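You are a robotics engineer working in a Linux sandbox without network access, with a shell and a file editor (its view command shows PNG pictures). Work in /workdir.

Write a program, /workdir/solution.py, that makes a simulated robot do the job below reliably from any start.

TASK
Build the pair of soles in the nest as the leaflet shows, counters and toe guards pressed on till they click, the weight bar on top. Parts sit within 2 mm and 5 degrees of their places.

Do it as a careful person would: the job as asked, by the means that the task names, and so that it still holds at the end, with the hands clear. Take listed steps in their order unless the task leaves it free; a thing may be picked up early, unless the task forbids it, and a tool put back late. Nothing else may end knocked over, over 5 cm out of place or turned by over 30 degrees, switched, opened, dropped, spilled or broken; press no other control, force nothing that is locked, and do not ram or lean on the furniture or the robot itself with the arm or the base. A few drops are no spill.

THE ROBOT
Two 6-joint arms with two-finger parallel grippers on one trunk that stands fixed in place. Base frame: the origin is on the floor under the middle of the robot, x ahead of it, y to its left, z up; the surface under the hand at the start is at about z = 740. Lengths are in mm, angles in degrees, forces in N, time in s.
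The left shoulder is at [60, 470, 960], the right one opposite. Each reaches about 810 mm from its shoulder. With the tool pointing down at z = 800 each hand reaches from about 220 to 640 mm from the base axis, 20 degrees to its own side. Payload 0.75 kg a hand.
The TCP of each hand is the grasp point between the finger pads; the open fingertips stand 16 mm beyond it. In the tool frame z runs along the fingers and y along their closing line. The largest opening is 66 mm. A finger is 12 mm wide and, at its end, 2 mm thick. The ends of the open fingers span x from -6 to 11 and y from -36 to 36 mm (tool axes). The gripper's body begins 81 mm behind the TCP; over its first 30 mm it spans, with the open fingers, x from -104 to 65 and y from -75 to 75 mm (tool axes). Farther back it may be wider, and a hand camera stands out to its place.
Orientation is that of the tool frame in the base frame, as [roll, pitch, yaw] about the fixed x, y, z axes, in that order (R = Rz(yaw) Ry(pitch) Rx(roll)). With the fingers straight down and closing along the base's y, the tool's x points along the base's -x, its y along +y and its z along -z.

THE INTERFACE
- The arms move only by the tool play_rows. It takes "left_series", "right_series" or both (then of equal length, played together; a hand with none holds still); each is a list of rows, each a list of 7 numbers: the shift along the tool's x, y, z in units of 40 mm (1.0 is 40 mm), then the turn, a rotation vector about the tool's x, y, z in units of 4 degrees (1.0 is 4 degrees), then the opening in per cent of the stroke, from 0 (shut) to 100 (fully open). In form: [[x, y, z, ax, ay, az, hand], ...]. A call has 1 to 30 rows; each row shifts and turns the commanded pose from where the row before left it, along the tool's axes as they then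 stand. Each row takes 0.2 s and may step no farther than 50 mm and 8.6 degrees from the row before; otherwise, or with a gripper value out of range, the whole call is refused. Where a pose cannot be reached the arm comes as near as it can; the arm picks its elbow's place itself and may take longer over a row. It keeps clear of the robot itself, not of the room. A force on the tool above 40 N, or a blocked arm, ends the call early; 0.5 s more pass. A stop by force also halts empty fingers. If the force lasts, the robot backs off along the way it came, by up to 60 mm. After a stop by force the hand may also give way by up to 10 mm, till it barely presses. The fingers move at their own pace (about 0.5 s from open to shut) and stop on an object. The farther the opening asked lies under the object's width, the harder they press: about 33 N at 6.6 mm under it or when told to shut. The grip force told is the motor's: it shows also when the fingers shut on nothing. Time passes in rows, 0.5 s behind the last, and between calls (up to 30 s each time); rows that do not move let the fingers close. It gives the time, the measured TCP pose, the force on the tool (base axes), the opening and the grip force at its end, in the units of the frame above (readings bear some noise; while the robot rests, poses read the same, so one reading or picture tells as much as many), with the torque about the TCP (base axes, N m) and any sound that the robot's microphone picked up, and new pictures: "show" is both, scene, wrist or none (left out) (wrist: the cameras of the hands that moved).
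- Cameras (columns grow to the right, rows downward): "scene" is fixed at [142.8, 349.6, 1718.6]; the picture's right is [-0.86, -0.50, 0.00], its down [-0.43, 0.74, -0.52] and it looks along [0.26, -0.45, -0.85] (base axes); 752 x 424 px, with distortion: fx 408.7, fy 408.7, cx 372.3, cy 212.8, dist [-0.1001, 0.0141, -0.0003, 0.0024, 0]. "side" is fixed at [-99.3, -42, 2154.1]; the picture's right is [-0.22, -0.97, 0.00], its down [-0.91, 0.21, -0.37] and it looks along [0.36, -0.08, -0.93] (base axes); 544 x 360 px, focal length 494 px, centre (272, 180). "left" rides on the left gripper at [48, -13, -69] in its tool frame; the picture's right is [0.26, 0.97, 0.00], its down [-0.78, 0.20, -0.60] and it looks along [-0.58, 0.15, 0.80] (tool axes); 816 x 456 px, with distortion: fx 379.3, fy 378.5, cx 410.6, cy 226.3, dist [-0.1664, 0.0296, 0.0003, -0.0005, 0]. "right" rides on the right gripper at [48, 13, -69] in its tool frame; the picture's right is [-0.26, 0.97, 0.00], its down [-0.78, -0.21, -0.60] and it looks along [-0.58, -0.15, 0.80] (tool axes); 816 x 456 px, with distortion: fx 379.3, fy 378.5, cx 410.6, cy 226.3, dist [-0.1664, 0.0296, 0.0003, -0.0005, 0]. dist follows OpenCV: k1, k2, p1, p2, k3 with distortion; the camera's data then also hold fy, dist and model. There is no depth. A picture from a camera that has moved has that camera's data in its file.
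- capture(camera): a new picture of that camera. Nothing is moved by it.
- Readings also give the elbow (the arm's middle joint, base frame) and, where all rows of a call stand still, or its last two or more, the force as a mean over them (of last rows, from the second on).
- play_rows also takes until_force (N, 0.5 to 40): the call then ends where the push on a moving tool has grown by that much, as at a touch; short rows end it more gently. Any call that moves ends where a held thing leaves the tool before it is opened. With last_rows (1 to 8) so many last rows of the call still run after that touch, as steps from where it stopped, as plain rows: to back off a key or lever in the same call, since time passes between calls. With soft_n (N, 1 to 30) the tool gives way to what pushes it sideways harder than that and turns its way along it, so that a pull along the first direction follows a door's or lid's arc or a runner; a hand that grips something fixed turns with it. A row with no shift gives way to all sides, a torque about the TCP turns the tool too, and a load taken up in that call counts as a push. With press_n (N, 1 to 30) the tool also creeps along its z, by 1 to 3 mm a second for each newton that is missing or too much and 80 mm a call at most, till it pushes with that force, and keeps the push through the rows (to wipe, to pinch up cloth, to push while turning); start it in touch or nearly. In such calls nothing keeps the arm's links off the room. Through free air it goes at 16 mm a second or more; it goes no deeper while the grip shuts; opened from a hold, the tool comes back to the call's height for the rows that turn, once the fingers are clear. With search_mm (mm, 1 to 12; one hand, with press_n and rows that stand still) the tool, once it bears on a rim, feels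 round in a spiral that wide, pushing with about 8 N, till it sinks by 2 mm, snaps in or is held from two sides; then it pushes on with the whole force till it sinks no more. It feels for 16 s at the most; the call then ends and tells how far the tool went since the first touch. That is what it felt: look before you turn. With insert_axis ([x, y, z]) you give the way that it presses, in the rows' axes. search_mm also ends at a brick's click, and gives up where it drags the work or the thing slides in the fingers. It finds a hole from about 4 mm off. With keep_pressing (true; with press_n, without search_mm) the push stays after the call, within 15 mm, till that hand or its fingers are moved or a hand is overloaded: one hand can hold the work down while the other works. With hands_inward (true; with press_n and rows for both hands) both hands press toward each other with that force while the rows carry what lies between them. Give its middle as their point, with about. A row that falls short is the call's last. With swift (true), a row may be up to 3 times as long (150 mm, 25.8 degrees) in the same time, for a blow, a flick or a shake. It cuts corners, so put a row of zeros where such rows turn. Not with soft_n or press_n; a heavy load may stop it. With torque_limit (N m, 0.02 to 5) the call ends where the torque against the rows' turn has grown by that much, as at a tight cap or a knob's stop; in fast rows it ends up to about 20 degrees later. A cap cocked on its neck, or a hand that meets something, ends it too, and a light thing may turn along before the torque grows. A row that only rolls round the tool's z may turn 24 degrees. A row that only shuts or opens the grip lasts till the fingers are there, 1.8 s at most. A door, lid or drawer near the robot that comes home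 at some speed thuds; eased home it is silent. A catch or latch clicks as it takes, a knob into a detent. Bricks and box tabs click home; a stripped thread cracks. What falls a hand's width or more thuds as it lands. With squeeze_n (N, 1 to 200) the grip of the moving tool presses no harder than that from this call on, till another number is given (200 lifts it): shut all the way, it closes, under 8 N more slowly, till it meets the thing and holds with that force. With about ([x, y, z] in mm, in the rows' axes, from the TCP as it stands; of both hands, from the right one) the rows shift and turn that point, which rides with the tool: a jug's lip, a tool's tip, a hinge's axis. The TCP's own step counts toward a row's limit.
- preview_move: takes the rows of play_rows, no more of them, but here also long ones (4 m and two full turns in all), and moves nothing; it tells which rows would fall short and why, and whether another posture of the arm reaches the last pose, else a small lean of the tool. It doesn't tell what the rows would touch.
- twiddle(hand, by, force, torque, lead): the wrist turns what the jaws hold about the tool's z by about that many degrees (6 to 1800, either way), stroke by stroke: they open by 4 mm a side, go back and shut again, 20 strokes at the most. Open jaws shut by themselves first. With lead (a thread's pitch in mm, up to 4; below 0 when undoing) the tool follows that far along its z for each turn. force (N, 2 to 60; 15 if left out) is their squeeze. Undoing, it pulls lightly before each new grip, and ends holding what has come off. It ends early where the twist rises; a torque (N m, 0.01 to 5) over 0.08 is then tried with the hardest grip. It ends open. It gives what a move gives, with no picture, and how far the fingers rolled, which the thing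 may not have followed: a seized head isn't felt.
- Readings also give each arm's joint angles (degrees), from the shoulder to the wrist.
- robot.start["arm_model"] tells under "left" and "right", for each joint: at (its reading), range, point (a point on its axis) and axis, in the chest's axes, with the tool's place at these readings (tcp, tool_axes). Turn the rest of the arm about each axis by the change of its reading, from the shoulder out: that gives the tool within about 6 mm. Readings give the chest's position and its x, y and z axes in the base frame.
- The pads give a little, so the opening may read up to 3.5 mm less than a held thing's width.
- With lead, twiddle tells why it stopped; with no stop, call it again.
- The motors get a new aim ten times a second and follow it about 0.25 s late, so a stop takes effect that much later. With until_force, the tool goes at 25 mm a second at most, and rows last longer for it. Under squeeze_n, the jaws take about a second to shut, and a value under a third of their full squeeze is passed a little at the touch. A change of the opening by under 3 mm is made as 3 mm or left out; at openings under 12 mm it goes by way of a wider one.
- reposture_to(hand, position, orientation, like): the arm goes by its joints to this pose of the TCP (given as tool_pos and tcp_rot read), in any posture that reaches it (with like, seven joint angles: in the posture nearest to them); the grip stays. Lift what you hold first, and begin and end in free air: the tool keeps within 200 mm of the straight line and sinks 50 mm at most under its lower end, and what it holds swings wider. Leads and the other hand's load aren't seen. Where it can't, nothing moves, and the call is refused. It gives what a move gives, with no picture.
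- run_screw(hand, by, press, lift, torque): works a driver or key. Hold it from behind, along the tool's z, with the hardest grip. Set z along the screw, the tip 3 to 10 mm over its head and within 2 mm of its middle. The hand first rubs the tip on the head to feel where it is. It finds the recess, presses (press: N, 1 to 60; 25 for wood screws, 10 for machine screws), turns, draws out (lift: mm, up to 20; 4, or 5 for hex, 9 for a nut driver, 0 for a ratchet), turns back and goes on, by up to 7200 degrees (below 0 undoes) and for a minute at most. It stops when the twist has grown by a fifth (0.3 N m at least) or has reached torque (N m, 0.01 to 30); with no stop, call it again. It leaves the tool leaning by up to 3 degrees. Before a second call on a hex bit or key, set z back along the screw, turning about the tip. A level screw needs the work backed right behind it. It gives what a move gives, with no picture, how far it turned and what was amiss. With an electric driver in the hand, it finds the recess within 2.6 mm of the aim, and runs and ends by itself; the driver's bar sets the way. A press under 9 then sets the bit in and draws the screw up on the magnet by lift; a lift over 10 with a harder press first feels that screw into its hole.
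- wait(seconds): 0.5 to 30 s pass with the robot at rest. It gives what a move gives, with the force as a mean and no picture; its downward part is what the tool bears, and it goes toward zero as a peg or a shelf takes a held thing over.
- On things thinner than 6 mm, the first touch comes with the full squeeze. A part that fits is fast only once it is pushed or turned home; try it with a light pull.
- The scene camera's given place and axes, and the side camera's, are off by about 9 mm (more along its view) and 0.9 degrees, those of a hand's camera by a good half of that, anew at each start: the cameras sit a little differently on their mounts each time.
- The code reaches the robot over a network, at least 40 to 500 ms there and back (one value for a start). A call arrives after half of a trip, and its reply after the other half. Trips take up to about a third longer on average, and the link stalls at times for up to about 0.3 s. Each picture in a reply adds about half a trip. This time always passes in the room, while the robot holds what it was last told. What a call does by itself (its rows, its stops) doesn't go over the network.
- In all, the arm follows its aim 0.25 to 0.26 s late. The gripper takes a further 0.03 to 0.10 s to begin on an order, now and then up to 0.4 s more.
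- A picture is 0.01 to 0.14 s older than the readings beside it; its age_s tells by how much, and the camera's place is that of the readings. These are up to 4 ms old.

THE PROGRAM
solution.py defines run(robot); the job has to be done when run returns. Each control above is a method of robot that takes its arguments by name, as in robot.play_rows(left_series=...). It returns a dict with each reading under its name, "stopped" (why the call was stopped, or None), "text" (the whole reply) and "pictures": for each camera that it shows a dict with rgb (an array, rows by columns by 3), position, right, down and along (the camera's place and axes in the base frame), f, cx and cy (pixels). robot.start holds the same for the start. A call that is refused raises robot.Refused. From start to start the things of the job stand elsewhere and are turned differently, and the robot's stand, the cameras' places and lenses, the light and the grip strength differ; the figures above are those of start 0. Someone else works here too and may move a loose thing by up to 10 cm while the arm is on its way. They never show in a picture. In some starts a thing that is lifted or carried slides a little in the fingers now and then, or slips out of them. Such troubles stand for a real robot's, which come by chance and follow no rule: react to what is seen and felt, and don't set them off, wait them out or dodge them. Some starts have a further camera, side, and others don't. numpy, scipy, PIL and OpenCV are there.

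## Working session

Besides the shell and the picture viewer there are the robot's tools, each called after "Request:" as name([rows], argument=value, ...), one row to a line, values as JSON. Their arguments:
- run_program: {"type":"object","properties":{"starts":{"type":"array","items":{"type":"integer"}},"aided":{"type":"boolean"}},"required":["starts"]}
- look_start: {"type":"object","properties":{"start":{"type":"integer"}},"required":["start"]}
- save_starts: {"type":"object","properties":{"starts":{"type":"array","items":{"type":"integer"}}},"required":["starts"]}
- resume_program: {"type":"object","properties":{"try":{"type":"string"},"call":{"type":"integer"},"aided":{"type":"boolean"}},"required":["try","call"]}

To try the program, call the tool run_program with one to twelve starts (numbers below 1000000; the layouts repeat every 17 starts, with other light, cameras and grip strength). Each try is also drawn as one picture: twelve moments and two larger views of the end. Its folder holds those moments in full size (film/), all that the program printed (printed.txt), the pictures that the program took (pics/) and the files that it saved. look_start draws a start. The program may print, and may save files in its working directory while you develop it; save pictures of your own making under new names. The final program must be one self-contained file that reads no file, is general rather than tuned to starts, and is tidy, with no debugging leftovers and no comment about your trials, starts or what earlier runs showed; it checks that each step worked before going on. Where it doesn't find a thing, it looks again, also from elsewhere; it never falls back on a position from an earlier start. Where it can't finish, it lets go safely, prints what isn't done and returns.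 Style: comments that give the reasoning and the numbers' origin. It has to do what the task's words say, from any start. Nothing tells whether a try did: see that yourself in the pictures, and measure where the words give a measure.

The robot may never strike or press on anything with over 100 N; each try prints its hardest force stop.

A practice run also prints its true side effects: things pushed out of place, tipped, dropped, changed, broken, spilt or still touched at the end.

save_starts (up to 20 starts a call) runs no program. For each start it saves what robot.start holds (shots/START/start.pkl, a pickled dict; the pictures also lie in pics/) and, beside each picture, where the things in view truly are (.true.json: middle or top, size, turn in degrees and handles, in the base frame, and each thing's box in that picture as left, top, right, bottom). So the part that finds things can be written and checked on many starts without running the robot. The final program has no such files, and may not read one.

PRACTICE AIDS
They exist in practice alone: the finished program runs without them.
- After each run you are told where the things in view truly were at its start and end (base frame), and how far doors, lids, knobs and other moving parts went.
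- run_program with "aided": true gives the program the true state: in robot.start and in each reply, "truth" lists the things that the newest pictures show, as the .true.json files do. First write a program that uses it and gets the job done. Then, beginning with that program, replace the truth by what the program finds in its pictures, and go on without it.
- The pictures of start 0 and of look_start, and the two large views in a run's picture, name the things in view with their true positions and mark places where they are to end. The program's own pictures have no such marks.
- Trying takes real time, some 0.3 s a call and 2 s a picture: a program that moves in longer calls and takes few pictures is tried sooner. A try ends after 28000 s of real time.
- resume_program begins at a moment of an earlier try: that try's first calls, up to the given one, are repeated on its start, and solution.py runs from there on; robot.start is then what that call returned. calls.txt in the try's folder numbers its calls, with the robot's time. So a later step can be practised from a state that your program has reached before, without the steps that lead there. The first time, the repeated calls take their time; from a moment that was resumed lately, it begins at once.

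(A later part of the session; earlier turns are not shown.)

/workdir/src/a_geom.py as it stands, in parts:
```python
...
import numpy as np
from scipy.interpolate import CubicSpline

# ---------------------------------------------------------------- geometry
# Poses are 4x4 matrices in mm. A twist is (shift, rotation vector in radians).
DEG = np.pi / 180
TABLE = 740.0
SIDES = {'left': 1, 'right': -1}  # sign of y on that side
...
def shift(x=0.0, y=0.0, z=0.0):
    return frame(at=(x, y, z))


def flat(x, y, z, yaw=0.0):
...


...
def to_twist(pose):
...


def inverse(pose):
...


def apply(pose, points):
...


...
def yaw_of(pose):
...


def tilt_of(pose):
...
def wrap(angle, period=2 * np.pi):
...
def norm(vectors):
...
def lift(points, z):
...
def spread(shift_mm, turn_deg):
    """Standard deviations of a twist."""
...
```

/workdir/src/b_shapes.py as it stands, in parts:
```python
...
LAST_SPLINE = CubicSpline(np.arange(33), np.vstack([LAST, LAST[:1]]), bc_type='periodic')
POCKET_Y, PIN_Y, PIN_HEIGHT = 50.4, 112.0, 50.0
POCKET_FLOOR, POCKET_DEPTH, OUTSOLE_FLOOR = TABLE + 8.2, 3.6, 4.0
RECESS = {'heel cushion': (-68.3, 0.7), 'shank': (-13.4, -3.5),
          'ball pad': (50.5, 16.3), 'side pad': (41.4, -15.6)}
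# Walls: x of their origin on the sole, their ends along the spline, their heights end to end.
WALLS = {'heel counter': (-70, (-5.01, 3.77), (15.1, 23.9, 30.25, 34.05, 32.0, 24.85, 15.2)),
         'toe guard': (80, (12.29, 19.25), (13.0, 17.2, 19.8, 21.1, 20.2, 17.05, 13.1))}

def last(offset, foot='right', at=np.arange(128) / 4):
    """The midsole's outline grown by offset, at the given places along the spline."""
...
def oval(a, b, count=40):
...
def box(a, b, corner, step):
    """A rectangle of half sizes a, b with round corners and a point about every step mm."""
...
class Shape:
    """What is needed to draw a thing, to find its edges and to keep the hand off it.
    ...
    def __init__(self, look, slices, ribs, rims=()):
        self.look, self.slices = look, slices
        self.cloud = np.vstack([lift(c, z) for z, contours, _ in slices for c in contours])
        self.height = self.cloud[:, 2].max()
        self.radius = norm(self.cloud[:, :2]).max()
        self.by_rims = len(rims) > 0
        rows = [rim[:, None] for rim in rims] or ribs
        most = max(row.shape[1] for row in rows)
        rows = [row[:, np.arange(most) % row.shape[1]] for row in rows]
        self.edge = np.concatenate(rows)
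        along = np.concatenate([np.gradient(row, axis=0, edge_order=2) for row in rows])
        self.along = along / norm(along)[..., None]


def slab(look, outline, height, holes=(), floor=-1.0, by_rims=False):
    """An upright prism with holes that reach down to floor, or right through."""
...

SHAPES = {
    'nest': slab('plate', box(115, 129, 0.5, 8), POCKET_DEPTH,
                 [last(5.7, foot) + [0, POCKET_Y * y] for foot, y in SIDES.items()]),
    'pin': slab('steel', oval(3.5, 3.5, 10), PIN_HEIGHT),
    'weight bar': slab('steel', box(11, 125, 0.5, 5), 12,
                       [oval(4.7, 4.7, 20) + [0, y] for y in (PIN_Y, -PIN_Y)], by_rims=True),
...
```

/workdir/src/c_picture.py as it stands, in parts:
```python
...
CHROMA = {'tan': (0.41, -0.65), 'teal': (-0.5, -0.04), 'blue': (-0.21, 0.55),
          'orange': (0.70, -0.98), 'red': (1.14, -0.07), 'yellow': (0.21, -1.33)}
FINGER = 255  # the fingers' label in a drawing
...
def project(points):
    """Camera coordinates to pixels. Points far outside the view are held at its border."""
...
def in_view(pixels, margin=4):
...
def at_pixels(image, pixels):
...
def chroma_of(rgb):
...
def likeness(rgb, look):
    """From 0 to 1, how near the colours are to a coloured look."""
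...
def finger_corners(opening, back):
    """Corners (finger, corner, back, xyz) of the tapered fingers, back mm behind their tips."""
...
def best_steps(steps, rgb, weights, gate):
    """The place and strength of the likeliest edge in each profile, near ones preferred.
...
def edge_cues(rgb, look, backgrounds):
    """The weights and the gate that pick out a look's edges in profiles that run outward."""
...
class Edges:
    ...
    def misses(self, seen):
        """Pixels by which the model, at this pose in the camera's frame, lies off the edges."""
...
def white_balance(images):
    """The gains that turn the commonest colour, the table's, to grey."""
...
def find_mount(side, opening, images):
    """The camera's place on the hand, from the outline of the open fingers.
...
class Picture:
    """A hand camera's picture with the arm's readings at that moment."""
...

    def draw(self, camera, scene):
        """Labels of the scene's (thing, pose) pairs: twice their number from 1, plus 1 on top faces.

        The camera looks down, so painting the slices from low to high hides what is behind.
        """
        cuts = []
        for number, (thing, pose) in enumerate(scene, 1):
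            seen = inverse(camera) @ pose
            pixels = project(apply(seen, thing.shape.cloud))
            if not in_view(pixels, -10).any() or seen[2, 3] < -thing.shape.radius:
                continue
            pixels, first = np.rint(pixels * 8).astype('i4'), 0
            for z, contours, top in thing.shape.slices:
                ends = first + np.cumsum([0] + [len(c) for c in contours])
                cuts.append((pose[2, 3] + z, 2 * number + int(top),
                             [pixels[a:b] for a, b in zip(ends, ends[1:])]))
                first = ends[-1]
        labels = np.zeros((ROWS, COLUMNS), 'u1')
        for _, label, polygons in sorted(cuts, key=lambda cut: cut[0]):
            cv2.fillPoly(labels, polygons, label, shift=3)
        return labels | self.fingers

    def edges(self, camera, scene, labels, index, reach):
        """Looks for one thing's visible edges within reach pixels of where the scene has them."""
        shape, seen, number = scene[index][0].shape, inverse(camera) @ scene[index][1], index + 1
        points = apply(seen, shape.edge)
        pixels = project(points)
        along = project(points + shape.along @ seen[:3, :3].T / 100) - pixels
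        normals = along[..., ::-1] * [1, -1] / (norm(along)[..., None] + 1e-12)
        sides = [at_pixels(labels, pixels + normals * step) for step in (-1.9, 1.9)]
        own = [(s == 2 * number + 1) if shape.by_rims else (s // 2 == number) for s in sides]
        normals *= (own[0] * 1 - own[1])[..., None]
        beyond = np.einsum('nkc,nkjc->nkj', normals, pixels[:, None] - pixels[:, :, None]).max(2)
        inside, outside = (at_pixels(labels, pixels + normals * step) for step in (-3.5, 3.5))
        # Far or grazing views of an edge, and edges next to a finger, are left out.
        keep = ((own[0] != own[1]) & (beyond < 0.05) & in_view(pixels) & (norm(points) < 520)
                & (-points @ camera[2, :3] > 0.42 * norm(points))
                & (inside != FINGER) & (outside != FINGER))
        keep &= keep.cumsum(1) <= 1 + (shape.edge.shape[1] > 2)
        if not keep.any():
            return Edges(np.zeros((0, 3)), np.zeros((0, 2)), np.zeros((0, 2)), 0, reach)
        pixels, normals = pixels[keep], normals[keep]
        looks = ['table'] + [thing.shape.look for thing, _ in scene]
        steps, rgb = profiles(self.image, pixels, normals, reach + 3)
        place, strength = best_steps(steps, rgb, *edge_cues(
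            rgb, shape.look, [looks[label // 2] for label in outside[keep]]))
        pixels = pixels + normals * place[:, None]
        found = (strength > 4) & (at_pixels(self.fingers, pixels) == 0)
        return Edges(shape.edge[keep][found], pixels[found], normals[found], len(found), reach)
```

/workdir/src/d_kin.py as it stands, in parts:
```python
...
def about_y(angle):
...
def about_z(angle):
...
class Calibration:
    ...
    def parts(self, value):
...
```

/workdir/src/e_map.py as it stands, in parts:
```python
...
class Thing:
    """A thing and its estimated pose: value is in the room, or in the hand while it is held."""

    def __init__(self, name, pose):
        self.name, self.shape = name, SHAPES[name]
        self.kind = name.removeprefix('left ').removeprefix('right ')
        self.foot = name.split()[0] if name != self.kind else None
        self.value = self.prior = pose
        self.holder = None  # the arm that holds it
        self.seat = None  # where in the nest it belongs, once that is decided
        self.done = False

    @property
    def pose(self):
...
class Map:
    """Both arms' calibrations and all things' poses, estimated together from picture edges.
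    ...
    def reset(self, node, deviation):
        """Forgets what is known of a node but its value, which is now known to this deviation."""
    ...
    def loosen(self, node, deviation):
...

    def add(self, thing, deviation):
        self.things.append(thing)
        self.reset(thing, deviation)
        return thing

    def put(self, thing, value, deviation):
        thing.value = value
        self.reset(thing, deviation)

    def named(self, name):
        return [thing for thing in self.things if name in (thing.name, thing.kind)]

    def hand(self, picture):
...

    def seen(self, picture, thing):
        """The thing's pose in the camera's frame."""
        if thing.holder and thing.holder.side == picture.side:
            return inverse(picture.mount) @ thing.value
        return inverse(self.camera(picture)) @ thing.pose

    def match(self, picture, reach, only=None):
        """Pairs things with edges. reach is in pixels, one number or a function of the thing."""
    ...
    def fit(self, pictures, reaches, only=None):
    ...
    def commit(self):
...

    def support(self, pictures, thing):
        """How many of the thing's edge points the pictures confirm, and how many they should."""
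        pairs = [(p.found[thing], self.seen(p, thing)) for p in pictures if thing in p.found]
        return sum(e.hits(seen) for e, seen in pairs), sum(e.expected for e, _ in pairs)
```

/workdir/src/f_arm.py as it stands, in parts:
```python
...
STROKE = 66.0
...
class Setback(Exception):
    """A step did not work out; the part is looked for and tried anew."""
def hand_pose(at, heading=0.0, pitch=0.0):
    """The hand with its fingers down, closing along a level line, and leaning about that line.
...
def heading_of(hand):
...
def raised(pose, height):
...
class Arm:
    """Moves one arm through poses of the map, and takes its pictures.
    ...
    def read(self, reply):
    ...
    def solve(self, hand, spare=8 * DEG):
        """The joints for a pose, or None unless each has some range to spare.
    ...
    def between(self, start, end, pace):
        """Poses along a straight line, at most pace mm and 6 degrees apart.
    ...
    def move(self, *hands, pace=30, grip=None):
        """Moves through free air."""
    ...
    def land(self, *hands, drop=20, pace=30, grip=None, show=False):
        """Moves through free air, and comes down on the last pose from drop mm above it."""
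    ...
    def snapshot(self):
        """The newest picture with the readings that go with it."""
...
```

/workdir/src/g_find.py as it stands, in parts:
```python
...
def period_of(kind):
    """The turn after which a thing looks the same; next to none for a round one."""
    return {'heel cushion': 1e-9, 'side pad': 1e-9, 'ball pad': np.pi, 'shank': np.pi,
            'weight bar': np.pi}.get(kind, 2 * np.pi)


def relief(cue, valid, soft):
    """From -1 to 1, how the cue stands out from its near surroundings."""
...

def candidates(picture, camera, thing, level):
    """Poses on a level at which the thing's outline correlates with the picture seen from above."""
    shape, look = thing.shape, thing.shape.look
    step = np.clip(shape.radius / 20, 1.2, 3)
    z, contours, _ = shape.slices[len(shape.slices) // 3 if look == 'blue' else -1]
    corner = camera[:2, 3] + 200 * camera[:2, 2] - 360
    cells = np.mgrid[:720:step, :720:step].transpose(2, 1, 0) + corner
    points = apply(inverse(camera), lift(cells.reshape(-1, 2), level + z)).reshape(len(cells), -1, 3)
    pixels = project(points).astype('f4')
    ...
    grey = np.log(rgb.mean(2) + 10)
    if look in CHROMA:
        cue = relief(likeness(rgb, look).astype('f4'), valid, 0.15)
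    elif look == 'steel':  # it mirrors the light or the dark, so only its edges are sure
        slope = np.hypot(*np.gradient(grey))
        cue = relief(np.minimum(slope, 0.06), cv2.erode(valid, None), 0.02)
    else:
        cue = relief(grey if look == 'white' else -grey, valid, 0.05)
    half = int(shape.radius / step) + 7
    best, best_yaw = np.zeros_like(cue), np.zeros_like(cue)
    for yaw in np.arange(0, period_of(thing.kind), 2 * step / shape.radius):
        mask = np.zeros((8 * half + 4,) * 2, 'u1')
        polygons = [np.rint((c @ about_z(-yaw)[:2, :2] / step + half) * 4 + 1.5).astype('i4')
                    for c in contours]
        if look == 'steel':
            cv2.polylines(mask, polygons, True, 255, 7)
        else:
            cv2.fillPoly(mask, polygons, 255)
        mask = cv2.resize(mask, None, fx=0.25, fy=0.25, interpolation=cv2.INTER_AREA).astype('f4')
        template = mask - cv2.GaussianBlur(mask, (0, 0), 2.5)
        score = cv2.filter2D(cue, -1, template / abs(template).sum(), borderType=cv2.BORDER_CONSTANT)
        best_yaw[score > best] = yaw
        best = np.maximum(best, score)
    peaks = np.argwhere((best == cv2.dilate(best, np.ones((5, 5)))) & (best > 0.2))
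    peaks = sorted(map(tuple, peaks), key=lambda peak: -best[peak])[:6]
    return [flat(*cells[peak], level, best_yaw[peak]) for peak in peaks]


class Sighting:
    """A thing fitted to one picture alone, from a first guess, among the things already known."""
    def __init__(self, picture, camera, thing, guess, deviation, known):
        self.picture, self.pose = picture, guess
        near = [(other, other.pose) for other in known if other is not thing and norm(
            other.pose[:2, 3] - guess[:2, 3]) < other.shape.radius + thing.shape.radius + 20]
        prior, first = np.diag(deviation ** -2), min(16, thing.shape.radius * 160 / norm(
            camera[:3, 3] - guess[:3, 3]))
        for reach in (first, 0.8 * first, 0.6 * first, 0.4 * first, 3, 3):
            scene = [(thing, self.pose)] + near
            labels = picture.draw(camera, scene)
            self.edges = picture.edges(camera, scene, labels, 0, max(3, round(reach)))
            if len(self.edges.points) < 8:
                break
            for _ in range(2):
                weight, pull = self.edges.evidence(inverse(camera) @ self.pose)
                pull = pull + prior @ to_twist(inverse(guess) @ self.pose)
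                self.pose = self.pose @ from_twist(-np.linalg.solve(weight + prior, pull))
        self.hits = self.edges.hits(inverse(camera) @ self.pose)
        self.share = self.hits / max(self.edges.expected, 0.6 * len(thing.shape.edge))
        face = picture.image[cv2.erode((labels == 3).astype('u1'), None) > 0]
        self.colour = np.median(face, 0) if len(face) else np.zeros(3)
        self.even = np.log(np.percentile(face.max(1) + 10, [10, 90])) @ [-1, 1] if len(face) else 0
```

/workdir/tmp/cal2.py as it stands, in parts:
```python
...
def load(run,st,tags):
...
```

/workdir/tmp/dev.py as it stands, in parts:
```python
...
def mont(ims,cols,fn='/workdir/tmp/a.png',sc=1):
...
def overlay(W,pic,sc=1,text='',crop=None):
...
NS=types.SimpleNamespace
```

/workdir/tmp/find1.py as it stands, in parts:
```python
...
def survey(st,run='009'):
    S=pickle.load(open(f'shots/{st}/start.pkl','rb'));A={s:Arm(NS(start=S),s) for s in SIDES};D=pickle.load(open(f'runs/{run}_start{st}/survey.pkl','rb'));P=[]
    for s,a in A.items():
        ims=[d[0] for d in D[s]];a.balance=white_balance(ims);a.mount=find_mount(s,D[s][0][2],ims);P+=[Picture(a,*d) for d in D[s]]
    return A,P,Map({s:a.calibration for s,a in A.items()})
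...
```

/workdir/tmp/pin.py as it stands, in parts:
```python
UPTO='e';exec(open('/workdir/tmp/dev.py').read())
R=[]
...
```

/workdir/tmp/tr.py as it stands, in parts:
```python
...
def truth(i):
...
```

View /workdir/tmp/a.png

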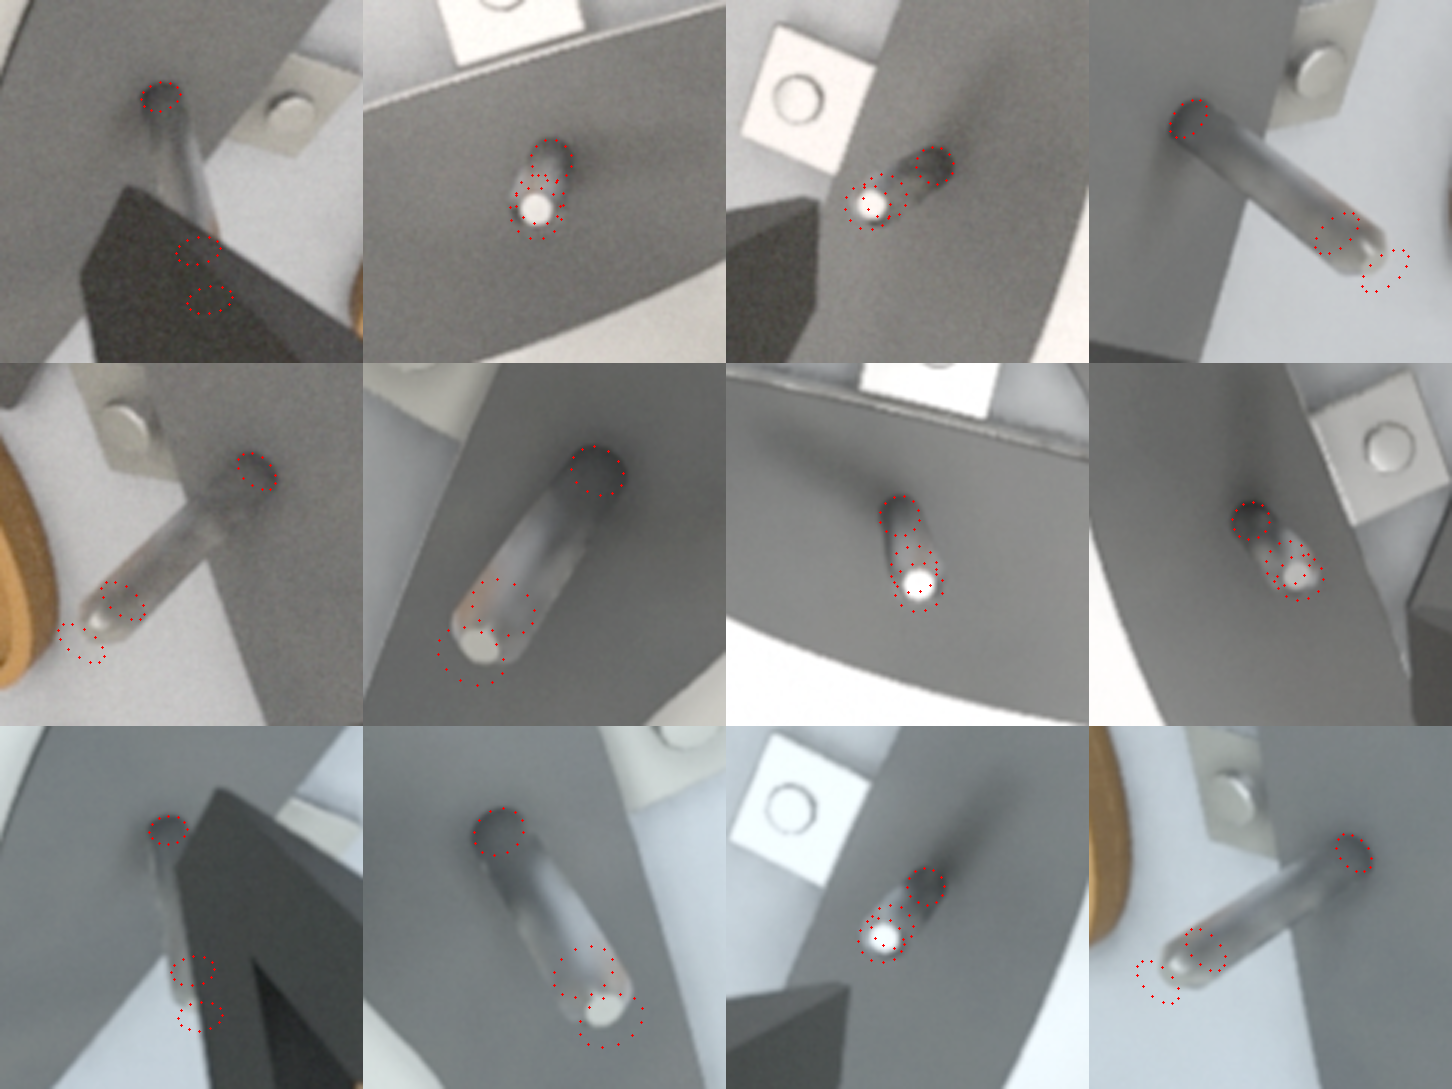

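```bash
cd /workdir; python - <<'E'
s=open('src/a_geom.py').read()
s=s.replace("from scipy.interpolate import CubicSpline\n","from scipy.interpolate import CubicSpline\nfrom scipy.spatial import cKDTree\n")
open('src/a_geom.py','w').write(s)
s=open('src/b_shapes.py').read()
s=s.replace("50.4, 112.0, 50.0","50.4, 112.0, 47.5")
s=s.replace("""SHAPES = {
    'nest': slab('plate', box(115, 129, 0.5, 8), POCKET_DEPTH,
                 [last(5.7, foot) + [0, POCKET_Y * y] for foot, y in SIDES.items()]),
    'pin': slab('steel', oval(3.5, 3.5, 10), PIN_HEIGHT),
""","""def nest():
    pockets = [last(5.7, foot) + [0, POCKET_Y * y] for foot, y in SIDES.items()]
    plate = slab('plate', box(115, 129, 0.5, 8), POCKET_DEPTH, pockets)
    pins = [(z, [oval(3.5, 3.5, 10) + [0, y]], False)
            for y in (PIN_Y, -PIN_Y) for z in np.linspace(POCKET_DEPTH + 2, PIN_HEIGHT, 15)]
    return Shape('plate', plate.slices + pins, plate.ribs)


SHAPES = {
    'nest': nest(),
""")
s=s.replace("self.look, self.slices = look, slices\n","self.look, self.slices, self.ribs = look, slices, ribs\n")
s=s.replace("""        self.by_rims = len""","""        self.outline = lift(slices[0][1][0], 0)
        self.by_rims = len""")
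open('src/b_shapes.py','w').write(s)
s=open('src/c_picture.py').read()
s=s.replace("""        keep &= keep.cumsum(1)""","""        looks = np.array(['table'] + [thing.shape.look for thing, _ in scene] + [''] * FINGER)
        if shape.look == 'black':  # its top is the plate's grey; only its sides stand out there
            keep &= (looks[outside // 2] != 'plate') | (shape.edge[..., 2] == 0)
        keep &= keep.cumsum(1)""")
s=s.replace("""        looks = ['table'] + [thing.shape.look for thing, _ in scene]
""","")
s=s.replace("""best_steps(steps, rgb, *edge_cues(
            rgb, shape.look, [looks[label // 2] for label in outside[keep]]))""","""best_steps(steps, rgb, *edge_cues(rgb, shape.look, looks[outside[keep] // 2]))""")
open('src/c_picture.py','w').write(s)

s=open('src/e_map.py').read()
s=s.replace("def __init__(self, name, pose):","def __init__(self, name, pose=np.eye(4)):")
s=s.replace('''    def add(self, thing, deviation):
        self.things.append(thing)
        self.reset(thing, deviation)
        return thing

    def put(self, thing, value, deviation):
        thing.value = value
        self.reset(thing, deviation)

    def named(self, name):
        return [thing for thing in self.things if name in (thing.name, thing.kind)]
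''','''    def put(self, thing, value, deviation, holder=None):
        if thing not in self.things:
            self.things.append(thing)
        thing.value, thing.holder = value, holder
        self.reset(thing, deviation)

    def forget(self, thing):
        thing.value, thing.holder = thing.pose, None
        if thing in self.things:
            self.things.remove(thing)
        self.reset(thing, spread(1, 1))
''')
s=s.replace('''    def support(self''','''    def revert(self, picture):
        picture.wobble = np.zeros(6)
        for node in self.slots:
            node.value = node.prior

    def support(self''')
s=s.replace("""        self.seat = None  # where in the nest it belongs, once that is decided
        self.done = False
""","")
open('src/e_map.py','w').write(s)

s=open('src/g_find.py').read()
a=s.index("def candidates");b=s.index("    half = int(")
s=s[:a]+'''def candidates(picture, camera, thing, level, known):
    """Poses on a level at which the thing's outline correlates with the picture seen from above."""
    shape, look = thing.shape, thing.shape.look
    step = np.clip(shape.radius / 20, 1.2, 3)
    z, contours, _ = shape.slices[len(shape.slices) // 3] if look == 'blue' else next(
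        cut for cut in shape.slices if cut[2])
    corner = camera[:2, 3] + 200 * camera[:2, 2] - 360
    cells = np.mgrid[:720:step, :720:step].transpose(2, 1, 0) + corner
    points = apply(inverse(camera), lift(cells.reshape(-1, 2), level + z)).reshape(len(cells), -1, 3)
    pixels = project(points).astype('f4')
    valid = (in_view(pixels) & (at_pixels(picture.fingers, pixels) == 0)
             & (norm(points) < 2.1 * (camera[2, 3] - level))).astype('f4')
    rgb = cv2.remap(picture.image, pixels[..., 0], pixels[..., 1], cv2.INTER_LINEAR)
    grey = np.log(rgb.mean(2) + 10)
    if look in CHROMA:
        alike = likeness(rgb, look).astype('f4')
        cue, wanted = relief(alike, valid, 0.15), valid * alike > 0.6
    elif look == 'steel':  # it mirrors the light or the dark, so only its edges are sure
        slope = np.minimum(np.hypot(*np.gradient(grey)), 0.06)
        cue, wanted = relief(slope, cv2.erode(valid, None), 0.02), valid > 0
    else:
        if look == 'black' and known:  # the edges of other things would drown a faint shank
            labels = picture.draw(camera, [(other, other.pose) for other in known])
            valid *= at_pixels(cv2.morphologyEx(labels, cv2.MORPH_GRADIENT, np.ones((5, 5))),
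                               pixels) == 0
        cue, wanted = relief(grey if look == 'white' else -grey, valid, 0.05), valid > 0
    if wanted.sum() < 30:
        return []
    rows, columns = (slice(max(0, k.min() - 20), k.max() + 20) for k in wanted.nonzero())
    cue, cells = cue[rows, columns], cells[rows, columns]
'''+s[b:]
s=s.replace("""key=lambda peak: -best[peak])[:6]""","""key=lambda peak: -best[peak])[:12 if look == 'black' else 5]""")
s=s.replace("""            if len(self.edges.points) < 8:""","""            if len(self.edges.points) < 0.2 * len(thing.shape.edge):""")
a=s.index("        self.share =")
s=s[:a]+'''        self.share = self.hits / max(self.edges.expected, 0.6 * len(thing.shape.edge))
        self.worth = self.share ** 4
        if thing.kind in RECESS:
            # Nuts and prints can have a small part's outline, but not its even face. A shank is
            # dark grey, some 0.4 times as bright as the table; cloth is far darker.
            face = picture.image[cv2.erode((labels == 3).astype('u1'), None) > 0].max(1)
            dark, bright = np.percentile(face, [15, 85]) if len(face) else (0, 255)
            self.worth *= np.clip((0.27 - np.log((bright + 10) / (dark + 10))) / 0.12, 0, 1)
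            self.worth *= thing.kind != 'shank' or 0.22 < bright / picture.table_grey() < 0.65


def sightings(pictures, cameras, thing, level, deviation, known):
    """Groups of sightings that agree on a place, each with its best one first."""
    found = [Sighting(picture, camera, thing, guess, deviation, known)
             for picture, camera in zip(pictures, cameras)
             for guess in candidates(picture, camera, thing, level, known)]
    groups, period = [], period_of(thing.kind)
    for sighting in sorted(found, key=lambda s: -s.worth):
        if sighting.worth < 0.04:
            break
        group = next((g for g in groups if norm(g[0].pose[:2, 3] - sighting.pose[:2, 3])
                      < 12 + thing.shape.radius / 5), None)
        if group is None:
            groups.append([sighting])
        elif (abs(wrap(yaw_of(group[0].pose) - yaw_of(sighting.pose), period)) < 0.3
              and all(other.picture is not sighting.picture for other in group)):
            group.append(sighting)
    return groups
'''
open('src/g_find.py','w').write(s)
s=open('src/c_picture.py').read()
s=s.replace('''    def draw(self, camera, scene):''','''    def table_grey(self):
        pixels = self.image[::8, ::8][self.fingers[::8, ::8] == 0]
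        return np.percentile(np.r_[pixels[norm(chroma_of(pixels)) < 0.08, 1], 140], 65)

    def draw(self, camera, scene):''')
open('src/c_picture.py','w').write(s)
E
cat > src/h_room.py <<'E'

# ---------------------------------------------------------------- free space

CELL = 2.0
CELLS = np.mgrid[100:900:CELL, -800:800:CELL].transpose(1, 2, 0)
TIP = np.array([2.5, 0, 16])  # middle of the fingers' ends, in the tool's frame


def at_cells(grid, points):
    index = np.rint((points[..., :2] - CELLS[0, 0]) / CELL).astype(int)
    index = np.clip(index, 0, np.subtract(grid.shape, 1))
    return grid[index[..., 0], index[..., 1]]


def heights(things):
    """The height of these things over each cell of the table."""
    grid = np.full(CELLS.shape[:2], TABLE, 'f4')
    cuts = []
    for thing in things:
        for z, contours, _ in [(0, [thing.shape.outline[:, :2]], False), *thing.shape.slices]:
            contours = [apply(thing.pose, lift(c, z)) for c in contours]
            cuts.append((contours[0][:, 2].mean(), contours))
    for z, contours in sorted(cuts, key=lambda cut: cut[0]):
        polygons = [np.rint((c[:, 1::-1] - CELLS[0, 0, ::-1]) / CELL * 8).astype('i4')
                    for c in contours]
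        cv2.fillPoly(grid, polygons, float(z), shift=3)
    return grid


def grown(grid, margin):
    size = 2 * round(margin / CELL) + 1
    return cv2.dilate(grid, cv2.getStructuringElement(cv2.MORPH_ELLIPSE, (size, size)))


def finger_points(opening):
    corners = finger_corners(opening, [0, 3, 6, 10, 15, 20, 27, 35, 45, 60, 80])
    corners[..., 0] -= 2.3 * (corners[..., 0] < 0)  # the pads reach past the visible far edge
    return np.vstack([(corners + share * (np.roll(corners, 1, 1) - corners)).reshape(-1, 3)
                      for share in (0, 0.33, 0.67)])


# The gripper's body from the data sheet, and the camera that stands out of it.
BODY = np.vstack([np.mgrid[-104:65:7j, -75:75:7j, -111:-81:2j].reshape(3, -1).T,
                  np.mgrid[-45:45:3j, -45:45:3j, -200:-140:3j].reshape(3, -1).T,
                  [(x, y, z) for x, z in ((65, -56), (32, -81)) for y in (-35, 0, 35)]])


def footprint(thing, pose):
    """Points all over the underside of a thing at a pose."""
    outline = thing.shape.outline
    shares = [1] if thing.kind in WALLS else np.linspace(0.05, 1, 8)
    return apply(pose, np.vstack([outline * share for share in shares]))


def gap(points, others):
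    """The distance of each point from the nearest other one, seen from above."""
    return cKDTree(others[:, :2]).query(points[:, :2])[0]


class Leaflet:
    """The board behind the nest: A3 in a frame, leaning back by 31 degrees from its lower edge."""

    HALF, HEIGHT, LEAN = 215.0, 262.0, 0.6

    def __init__(self, pictures, cameras, nest_pose):
        # Its paper is warmer in colour than the table; the edges are where that contrast is best.
        warmth = [np.clip(chroma_of(picture.image) @ [1, -1], 0, 0.2) for picture in pictures]

        def contrast(pose, points, inward):
            total = 0
            for picture, camera, image in zip(pictures, cameras, warmth):
                pair = project(apply(inverse(camera) @ pose, [points + inward, points - inward]))
                seen = (in_view(pair) & (at_pixels(picture.fingers, pair) == 0)).all(0)
                total += [1, -1] @ at_pixels(image, pair) @ seen
            return total

        foot = np.linspace((0, -150, 0), (0, 150, 0), 30)
        ahead = nest_pose @ shift(z=TABLE - POCKET_FLOOR)
        self.pose = max((ahead @ flat(x, 0, 0, yaw * DEG) for x in range(180, 380, 3)
                         for yaw in range(-12, 13, 2)), key=lambda p: contrast(p, foot, [6, 0, 0]))
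        side = np.outer(np.linspace(5, 150, 20), [self.LEAN, 0, 1])
        out = np.repeat([(0, 1, 0), (0, -1, 0)], 20, 0)
        self.pose = max((self.pose @ shift(y=y) for y in range(-120, 121, 3)), key=lambda p: contrast(
            p, np.vstack([side, side]) + self.HALF * out, -5 * out))

    def touches(self, points, margin):
        x, y, z = apply(inverse(self.pose), points).T
        return bool(((abs(y) < self.HALF + margin) & (z < self.HEIGHT + margin)
                     & (x > self.LEAN * z - margin) & (x < self.LEAN * self.HEIGHT + 40)).any())
E
cat > src/i_bench.py <<'E'

# ---------------------------------------------------------------- looking and moving about

# The parts in the leaflet's order, each with the foot that it goes on.
ORDER = [(kind, foot) for kind in ('outsole', 'midsole', 'shank', 'heel cushion', 'side pad',
                                   'ball pad', 'toe guard', 'heel counter', 'insole')
         for foot in SIDES] + [('weight bar', None)]
# Places (x, y, heading, pitch) from which the left camera covers its half of the table.
SURVEY = ((290, -20, -20, 0), (330, 110, 35, 0), (270, 190, 0, -10), (300, 390, 20, -10),
          (310, 570, 0, -10), (460, 500, 0, -5), (470, 330, -15, -5), (440, 170, -10, 5),
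          (400, 40, -25, 10))
SURVEY_HEIGHT = 940.0
TRAVEL = POCKET_FLOOR + PIN_HEIGHT + 22  # what is carried stays this high, over the nest's pins
ON_TABLE = spread((20, 20, 0.15), (0.05, 0.05, 20))
ANYHOW = spread((20, 20, 8), (10, 10, 20))


class Bench:
    """The two arms and what is known of the table."""

    def __init__(self, robot):
        self.arms = {side: Arm(robot, side) for side in SIDES}
        self.map = Map({side: arm.calibration for side, arm in self.arms.items()})
        self.nest, self.leaflet = Thing('nest'), None
        self.parts = [Thing(f'{foot} {kind}' if f'{foot} {kind}' in SHAPES else kind)
                      for kind, foot in ORDER]
        self.bare = np.zeros(CELLS.shape[:2], bool)  # where the table itself was seen
        self.working = None  # the arm that is not parked

    def others(self, *things):
        return [other for other in self.map.things if other not in things and not other.holder]

    # ---- moving

    def clear_of_leaflet(self, arm, hand, margin=12):
        points = [BODY, finger_points(arm.opening)[::7]]
        points += [apply(thing.value, thing.shape.outline) for thing in self.map.things
                   if thing.holder is arm]
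        return not (self.leaflet and self.leaflet.touches(apply(hand, np.vstack(points)), margin))

    def route(self, arm, goal):
        """Corners of a way up, across and to above the goal, round the leaflet if need be."""
        start = arm.calibration.hand(arm.aim)
        held = [apply(t.pose, t.shape.outline)[:, 2].min() for t in self.map.things if t.holder is arm]
        level = TRAVEL + max([TIP[2]] + [arm.hand[2, 3] - z for z in held])
        if norm(goal[:2, 3] - start[:2, 3]) < 8 and norm(to_twist(inverse(start) @ goal)[3:]) < 0.2:
            return [goal]

        def drawn_in(hand, by):
            inward = -by * about_z(arm.bearing(hand))[:, 0]
            return shift(*inward[:2], max(0, level - hand[2, 3])) @ hand

        for by in (0, 50, 100, 150, 200):
            corners = [start, drawn_in(start, 0), drawn_in(start, by), drawn_in(goal, by),
                       drawn_in(goal, 0), goal]
            corners = [b for a, b in zip([0, *corners], corners) if not np.allclose(a, b)]
            poses = [p for a, b in zip(corners, corners[1:]) for p in arm.between(a, b, 25)]
            if all(arm.solve(p, 3 * DEG) is not None and (
                    p[2, 3] < level - 1 or self.clear_of_leaflet(arm, p, 8)) for p in poses):
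                return corners[1:] or [goal]
        raise Setback('no free way there')

    def park(self, arm):
        arm.move(*self.route(arm, hand_pose((330, 520 * SIDES[arm.side], 1000))))
        self.working = None

    def go(self, arm, goal, **options):
        """Brings an arm down on a pose, with the other one out of the way."""
        if self.working not in (None, arm):
            self.park(self.working)
        self.working = arm
        arm.land(*self.route(arm, raised(goal, 20))[:-1], goal, **options)

    def viewpoints(self, arm, point, distance):
        """Hand poses, handiest first, that show the point just over the fingertips."""
        target = arm.mount[:3, 3] * [1, 0, 1] + distance * about_y(-20 * DEG)[:, 2]
        bearing = arm.bearing(shift(*point))
        views = []
        for turn, pitch in itertools.product(range(-135, 136, 15), (-15, 0, 12, 24)):
            hand = hand_pose(point, bearing + turn * DEG, pitch * DEG) @ shift(*-target)
            joints = arm.solve(raised(hand, 20))
            if (joints is not None and arm.solve(hand) is not None and hand[2, 3] > TRAVEL
                    and self.clear_of_leaflet(arm, hand, 20)):
                views.append((norm(joints - arm.joints) + abs(pitch) / 25, len(views), hand))
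        return [hand for *_, hand in sorted(views)]

    def views(self, point, distance, count, arms=None):
        """Up to count (arm, pose) pairs that show a point from different sides."""
        arms = arms or sorted(self.arms.values(), key=lambda arm: norm(
            arm.linkage.shoulder[:2] - point[:2]) - 80 * (arm is self.working))
        chosen = []
        for arm in arms:
            for hand in self.viewpoints(arm, point, distance):
                if len(chosen) < count and all(
                        abs(wrap(heading_of(hand) - heading_of(h))) > 40 * DEG for _, h in chosen):
                    chosen.append((arm, hand))
        return chosen

    def pictures_from(self, views):
        pictures = []
        for arm, hand in views:
            self.go(arm, hand, show=True)
            pictures.append(Picture(arm, *arm.snapshot()))
        return pictures

    def survey_views(self, arm, turn=0):
        y = SIDES[arm.side]
        hands = [hand_pose((x, out * y, SURVEY_HEIGHT), (heading + turn) * y * DEG, pitch * DEG)
                 for x, out, heading, pitch in SURVEY]
        return [(arm, hand) for hand in hands if arm.solve(raised(hand, 20), 4 * DEG) is not None
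                and self.clear_of_leaflet(arm, hand)]

    # ---- finding

    def lay(self, thing, pose):
        """Enters a thing: flat on the table, unless it may lie on something else."""
        under = at_cells(heights(self.others(thing)), footprint(thing, pose))
        if thing is self.nest:
            self.map.put(thing, flat(*pose[:2, 3], POCKET_FLOOR, yaw_of(pose)), ON_TABLE)
        elif (thing.kind in ('shank', 'insole') or under.max() > TABLE + 1  # these two have rests
              or abs(pose[2, 3] - TABLE) > 9 or tilt_of(pose) > 12 * DEG):
            self.map.put(thing, pose, ANYHOW)
        else:
            self.map.put(thing, flat(*pose[:2, 3], TABLE, yaw_of(pose)), ON_TABLE)

    def find(self, things, pictures, above=0.0):
        """Searches the pictures for those things that are not on the map, and enters them."""
        for look in ('plate', 'tan', 'white', 'teal', 'steel', 'black', 'blue', 'orange', 'red',
                     'yellow'):  # things that may hide others come first
            missing = [t for t in things if t.shape.look == look and t not in self.map.things]
            cameras, groups = [self.map.camera(picture) for picture in pictures], []
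            for thing in {thing.name: thing for thing in missing}.values():
                level = TABLE + above + {'nest': 8, 'insole': 10, 'shank': 4}.get(thing.kind, 0)
                # The nest comes before the arms' errors, of up to 6 degrees, are known.
                deviation = {'nest': spread(8, 4), 'shank': spread(8, 10)}.get(
                    thing.kind, spread((5, 5, 3 + above / 3), (1.5 + above / 3,) * 2 + (10,)))
                groups += [(thing.name, group) for group in sightings(
                    pictures, cameras, thing, level, deviation, self.others())]
            for name, group in sorted(groups, key=lambda pair: -sum(s.worth for s in pair[1])):
                thing = next((t for t in missing if t.name == name), None)
                if thing and sum(s.worth for s in group) > 0.45 and self.is_new(thing, group[0]):
                    self.enter(thing, group)
                    missing.remove(thing)
            if groups:
                for _ in range(5):
                    self.map.step(pictures)

    def is_new(self, thing, sighting):
        """Whether a sighting is neither a print on the leaflet nor a like thing already found."""
        ray = np.linspace(sighting.pose[:3, 3], self.map.camera(sighting.picture)[:3, 3], 60)
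        outline = apply(sighting.pose, thing.shape.outline)
        return not (self.leaflet and self.leaflet.touches(ray, 0)) and not any(
            other.shape.look == thing.shape.look
            and np.mean(gap(outline, footprint(other, other.pose)) < 4) > 0.2
            for other in self.others())

    def enter(self, thing, group):
        self.lay(thing, group[0].pose)
        for sighting in group:
            # A part that looks the same when turned may have been fitted the other way round.
            edges, turn = sighting.edges, yaw_of(sighting.pose) - yaw_of(thing.pose)
            edges.points = edges.points @ about_z(turn - wrap(turn, period_of(thing.kind))).T
            sighting.picture.found[thing] = edges

    def note_bare_table(self, picture):
        camera = self.map.camera(picture)
        points = apply(inverse(camera), lift(CELLS.reshape(-1, 2), TABLE))
        pixels = project(points)
        grey = picture.image[..., 1] / picture.table_grey()
        plain = (norm(chroma_of(picture.image)) < 0.09) & (grey > 0.6) & (picture.fingers == 0)
        self.bare |= (in_view(pixels) & at_pixels(plain, pixels)
                      & (norm(points) < 2 * (camera[2, 3] - TABLE))).reshape(self.bare.shape)

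    def survey(self):
        """Calibrates the cameras and arms, and finds the nest, the leaflet and the parts."""
        for arm in self.arms.values():
            self.park(arm)
        pictures = []
        for turn in (0, 25, -25):
            for arm in self.arms.values():
                shots = []
                for _, hand in self.survey_views(arm, turn):
                    self.go(arm, hand, grip=STROKE, show=True)
                    shots.append(arm.snapshot())
                images = [rgb for rgb, _, _ in shots]
                arm.balance = white_balance(images)
                arm.mount = find_mount(arm.side, arm.opening, images)
                pictures += [Picture(arm, *shot) for shot in shots]
            self.find([self.nest], pictures)
            if self.nest in self.map.things:
                break
        else:
            raise Setback('the nest is nowhere to be seen')
        self.leaflet = Leaflet(pictures, map_cameras(self.map, pictures), self.nest.pose)
        # More views of the nest, from several sides, tell the joints' errors apart.
        for arm in sorted(self.arms.values(), key=lambda arm: arm is not self.working):
            for view in self.views(self.nest.pose[:3, 3], 270, 3, [arm]):
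                pictures += self.pictures_from([view])
                for reach in (36, 24, 16, 10, 6):
                    self.map.match(pictures[-1], reach)
                    self.map.step(pictures)
        self.map.fit(pictures, (5, 3))
        self.find(self.parts, pictures)
        self.map.fit(pictures, (6, 3))
        self.leaflet = Leaflet(pictures, map_cameras(self.map, pictures), self.nest.pose)
        self.map.commit()
        for picture in pictures:
            self.note_bare_table(picture)

    def absorb(self, picture, reach=12):
        """Refines the map with a new picture. Things that it doesn't bear out are left out of that."""
        for thing in self.map.things:
            self.map.loosen(thing, spread((0.05, 0.05, 0.01), (0, 0, 0.03)))
        while True:
            self.map.fit([picture], (reach, reach * 2 // 3, 5, 3))
            amiss = {t for t in self.map.things if t not in picture.ignored
                     and 0 <= self.borne_out(picture, t) < 0.35}
            if not amiss:
                self.map.commit()
                return picture
            picture.ignored |= amiss
            self.map.revert(picture)

    def borne_out(self, picture, thing):
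        """The share of a thing's edges that the picture confirms; -1 if too little of it shows."""
        hits, expected = self.map.support([picture], thing)
        return -1 if expected < 12 else 0 if thing in picture.ignored else hits / expected

    def look(self, arm, reach=12):
        return self.absorb(Picture(arm, *arm.snapshot()), reach)
E
sed -i 's/map_cameras(self.map, pictures)/self.map.cameras(pictures)/; s/\[self.map.camera(picture) for picture in pictures\], \[\]/self.map.cameras(pictures), []/' src/i_bench.py
python - <<'E'
s=open('/workdir/src/e_map.py').read()
s=s.replace('''    def seen(self''','''    def cameras(self, pictures):
        return [self.camera(picture) for picture in pictures]

    def seen(self''')
open('/workdir/src/e_map.py','w').write(s)
E
cat > tmp/find3.py <<'E'
UPTO='i';exec(open('/workdir/tmp/dev.py').read());cv2.setNumThreads(1)
for st in map(int,sys.argv[1:]):
    S=pickle.load(open(f'shots/{st}/start.pkl','rb'));B=Bench(NS(start=S));D=pickle.load(open(f'runs/009_start{st}/survey.pkl','rb'));P=[];t0=time.time()
    for s,a in B.arms.items():
        ims=[d[0] for d in D[s]];a.balance=white_balance(ims);a.mount=find_mount(s,D[s][0][2],ims);P+=[Picture(a,*d) for d in D[s]]
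    B.find([B.nest],P);B.leaflet=Leaflet(P,B.map.cameras(P),B.nest.pose);B.map.fit(P,(5,3));t1=time.time();B.find(B.parts,P);t2=time.time();B.map.fit(P,(6,3));B.map.commit()
    for p in P: B.note_bare_table(p)
    L=inverse(B.nest.pose)@Leaflet(P,B.map.cameras(P),B.nest.pose).pose
    TR=truth(st);out=[];E=[]
    for t in B.parts:
        if t not in B.map.things: out.append('MISSING '+t.name);continue
        h,n=B.map.support(P,t);c=[x for x in TR if x['name']==t.name];ctr=apply(t.pose,(t.shape.cloud.min(0)+t.shape.cloud.max(0))/2)
        d=min([ctr-x['centre'] for x in c],key=norm) if c else None
        if d is not None and norm(d)<20: E.append(d)
        if h<.75*n or (d is not None and norm(d)>20): out.append('%s %s %d/%d'%(t.name,t.pose[:3,3].round(),h,n))
    print(st,'%.0f %.0f %.0fs'%(t1-t0,t2-t1,time.time()-t2),'leaflet',L[:2,3].round(),round(yaw_of(L)/DEG),'err',np.mean(E,0),np.std(E,0),out,flush=True)
    for a in B.arms.values(): a.robot=None;a.reply=None
    pickle.dump(B,open(f'tmp/B{st}.pkl','wb'))
E
(python tmp/find3.py 0 2 4 6 8 > tmp/o0.txt 2>&1 &  python tmp/find3.py 1 3 5 7 > tmp/o1.txt 2>&1; wait); cat tmp/o0.txt tmp/o1.txt
```

```text
0 11 60 4s leaflet [251. -33.] -2 err [ 1.02 -0.14  0.12] [0.35 0.38 0.35] ['MISSING shank', 'heel cushion [560.  45. 740.] 173/274', 'MISSING ball pad']
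2 10 62 5s leaflet [273.   0.] 0 err [-3.53  1.23  0.04] [0.27 0.38 0.32] ['side pad [ 515. -413.  740.] 146/217']
4 11 66 6s leaflet [270.  -0.] 0 err [-1.52  2.54  0.05] [1.13 0.45 0.3 ] ['MISSING shank', 'ball pad [ 572. -327.  740.] 179/240', 'MISSING ball pad']
6 12 63 6s leaflet [273.  -0.] 0 err [5.36 3.26 0.  ] [3.01 1.08 0.4 ] ['heel cushion [612. 256. 740.] 38/266', 'heel cushion [ 505. -181.  740.] 150/259']
8 11 44 2s leaflet [273.   0.] 0 err [-4.31 -0.73  0.03] [0.55 0.51 0.33] ['shank [485. 305. 739.] 155/495']
1 11 65 3s leaflet [255.  -9.] -2 err [0.58 1.04 0.03] [3.54 1.35 0.22] []
3 9 64 3s leaflet [273.  -0.] 0 err [-1.16 -1.6  -0.06] [0.77 0.51 0.33] ['left outsole [285. 104. 740.] 239/321', 'shank [ 340. -263.  748.] 178/251', 'heel cushion [ 458. -541.  740.] 50/133', 'side pad [ 574. -428.  740.] 135/200', 'side pad [485. 171. 740.] 164/303']
5 11 70 3s leaflet [264. -27.] 0 err [ 1.23 -1.94 -0.02] [0.29 0.42 0.28] []
7 11 67 3s leaflet [270.  -0.] 0 err [ 2.46 -1.23  0.08] [0.42 0.37 0.37] ['heel cushion [ 608. -474.  740.] 137/200', 'heel cushion [529. 443. 740.] 113/202']
```

```bash
cd /workdir; cat > tmp/b1.py <<'E'
UPTO='i';exec(open('/workdir/tmp/dev.py').read())
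R=[]
for st,pt in ((6,(612,256,744)),(3,(458,-541,744)),(4,(305,-204,750)),(4,(390,470,744)),(0,(467,-517,748)),(8,(485,305,742))):
    B=pickle.load(open(f'tmp/B{st}.pkl','rb'));D=pickle.load(open(f'runs/009_start{st}/survey.pkl','rb'));P=[Picture(a,*d) for s,a in B.arms.items() for d in D[s]];k=0
    for p in sorted(P,key=lambda p:norm(B.map.camera(p)[:3,3]-pt)):
        u=project(apply(inverse(B.map.camera(p)),pt)).astype(int)
        if in_view(u,41) and at_pixels(p.fingers,u)==0 and k<3: k+=1;R.append(overlay(B.map,p,3,str(st),(u[1]-40,u[1]+40,u[0]-40,u[0]+40)))
mont(R,6)
E
python tmp/b1.py
```

```text
(no output)
```

View /workdir/tmp/a.png

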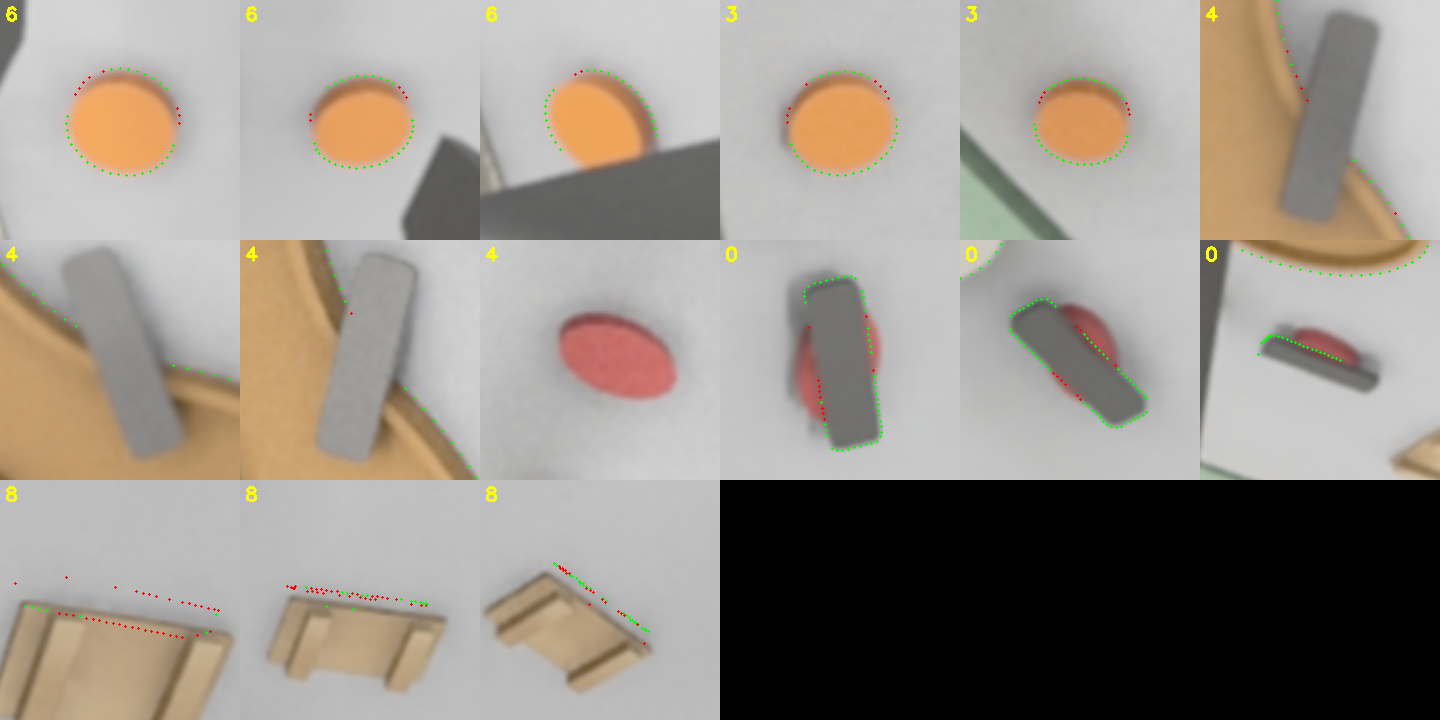

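```bash
cd /workdir; cat > tmp/b1.py <<'E'
UPTO='i';exec(open('/workdir/tmp/dev.py').read())
from collections import defaultdict
Z=defaultdict(list)
for st in range(9):
    B=pickle.load(open(f'tmp/B{st}.pkl','rb'));D=pickle.load(open(f'runs/009_start{st}/survey.pkl','rb'));P=[Picture(a,*d) for s,a in B.arms.items() for d in D[s]]
    B.map.fit(P,(4,3));o={}
    for p in P:
        for t,e in p.found.items():
            if len(e.points)>.7*len(t.shape.edge):
                seen=B.map.seen(p,t);m=e.misses(seen);Z[t.kind].append((norm(seen[:3,3]),np.mean(m),np.mean(m[e.points[:,2]>1]) if (e.points[:,2]>1).any() else np.nan,np.mean(m[e.points[:,2]<1]) if (e.points[:,2]<1).any() else np.nan,st+.5*(p.side=='right')))
for k,v in Z.items():
    v=np.array(v);print(k,len(v),np.nanmean(v,0)[:4],np.nanstd(v,0)[:4])
v=np.array(Z['heel cushion']+Z['side pad']+Z['ball pad']);print([round(float(v[v[:,4]==c,1].mean()),2) for c in np.unique(v[:,4])])
v=np.array(Z['heel counter']+Z['toe guard']);print([round(float(v[v[:,4]==c,1].mean()),2) for c in np.unique(v[:,4])])
E
python tmp/b1.py
```

```text
outsole 22 [305.09   0.12  -0.06   0.43] [24.33  0.24  0.11  0.52]
midsole 34 [320.89   0.3    0.3     nan] [38.82  0.08  0.08   nan]
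insole 25 [313.53  -0.03  -0.11   0.08] [46.49  0.29  0.22  0.38]
toe guard 123 [376.88  -0.19  -0.21  -0.05] [58.21  0.16  0.15  0.42]
heel counter 107 [389.63  -0.08  -0.1   -0.02] [64.83  0.16  0.16  0.27]
heel cushion 87 [377.37   0.23   0.06   0.46] [64.19  0.34  0.29  0.46]
ball pad 67 [398.95   0.44   0.23   0.7 ] [63.18  0.24  0.17  0.39]
side pad 84 [385.44   0.04  -0.09   0.2 ] [64.94  0.42  0.35  0.56]
nest 7 [304.23  -0.29  -0.31  -0.29] [15.82  0.06  0.08  0.08]
weight bar 39 [322.84   0.19   0.19    nan] [41.5   0.17  0.17   nan]
shank 59 [374.41  -0.27  -0.27  -0.28] [65.18  0.16  0.13  0.17]
[0.02, 0.02, 0.06, 0.41, 0.18, 0.46, 0.32, 0.12, 0.24, 0.67, 0.12, 0.3, 0.18, 0.1, 0.78, -0.11, 0.03, 0.23]
[-0.35, -0.21, -0.03, -0.08, -0.36, -0.14, -0.15, -0.09, -0.23, 0.03, -0.12, -0.04, -0.06, -0.18, -0.09, -0.22, -0.29, -0.22]/workdir/tmp/b1.py:12: RuntimeWarning: Mean of empty slice
  v=np.array(v);print(k,len(v),np.nanmean(v,0)[:4],np.nanstd(v,0)[:4])
numpy/lib/_nanfunctions_impl.py:2015: RuntimeWarning: Degrees of freedom <= 0 for slice.
  var = nanvar(a, axis=axis, dtype=dtype, out=out, ddof=ddof,
```

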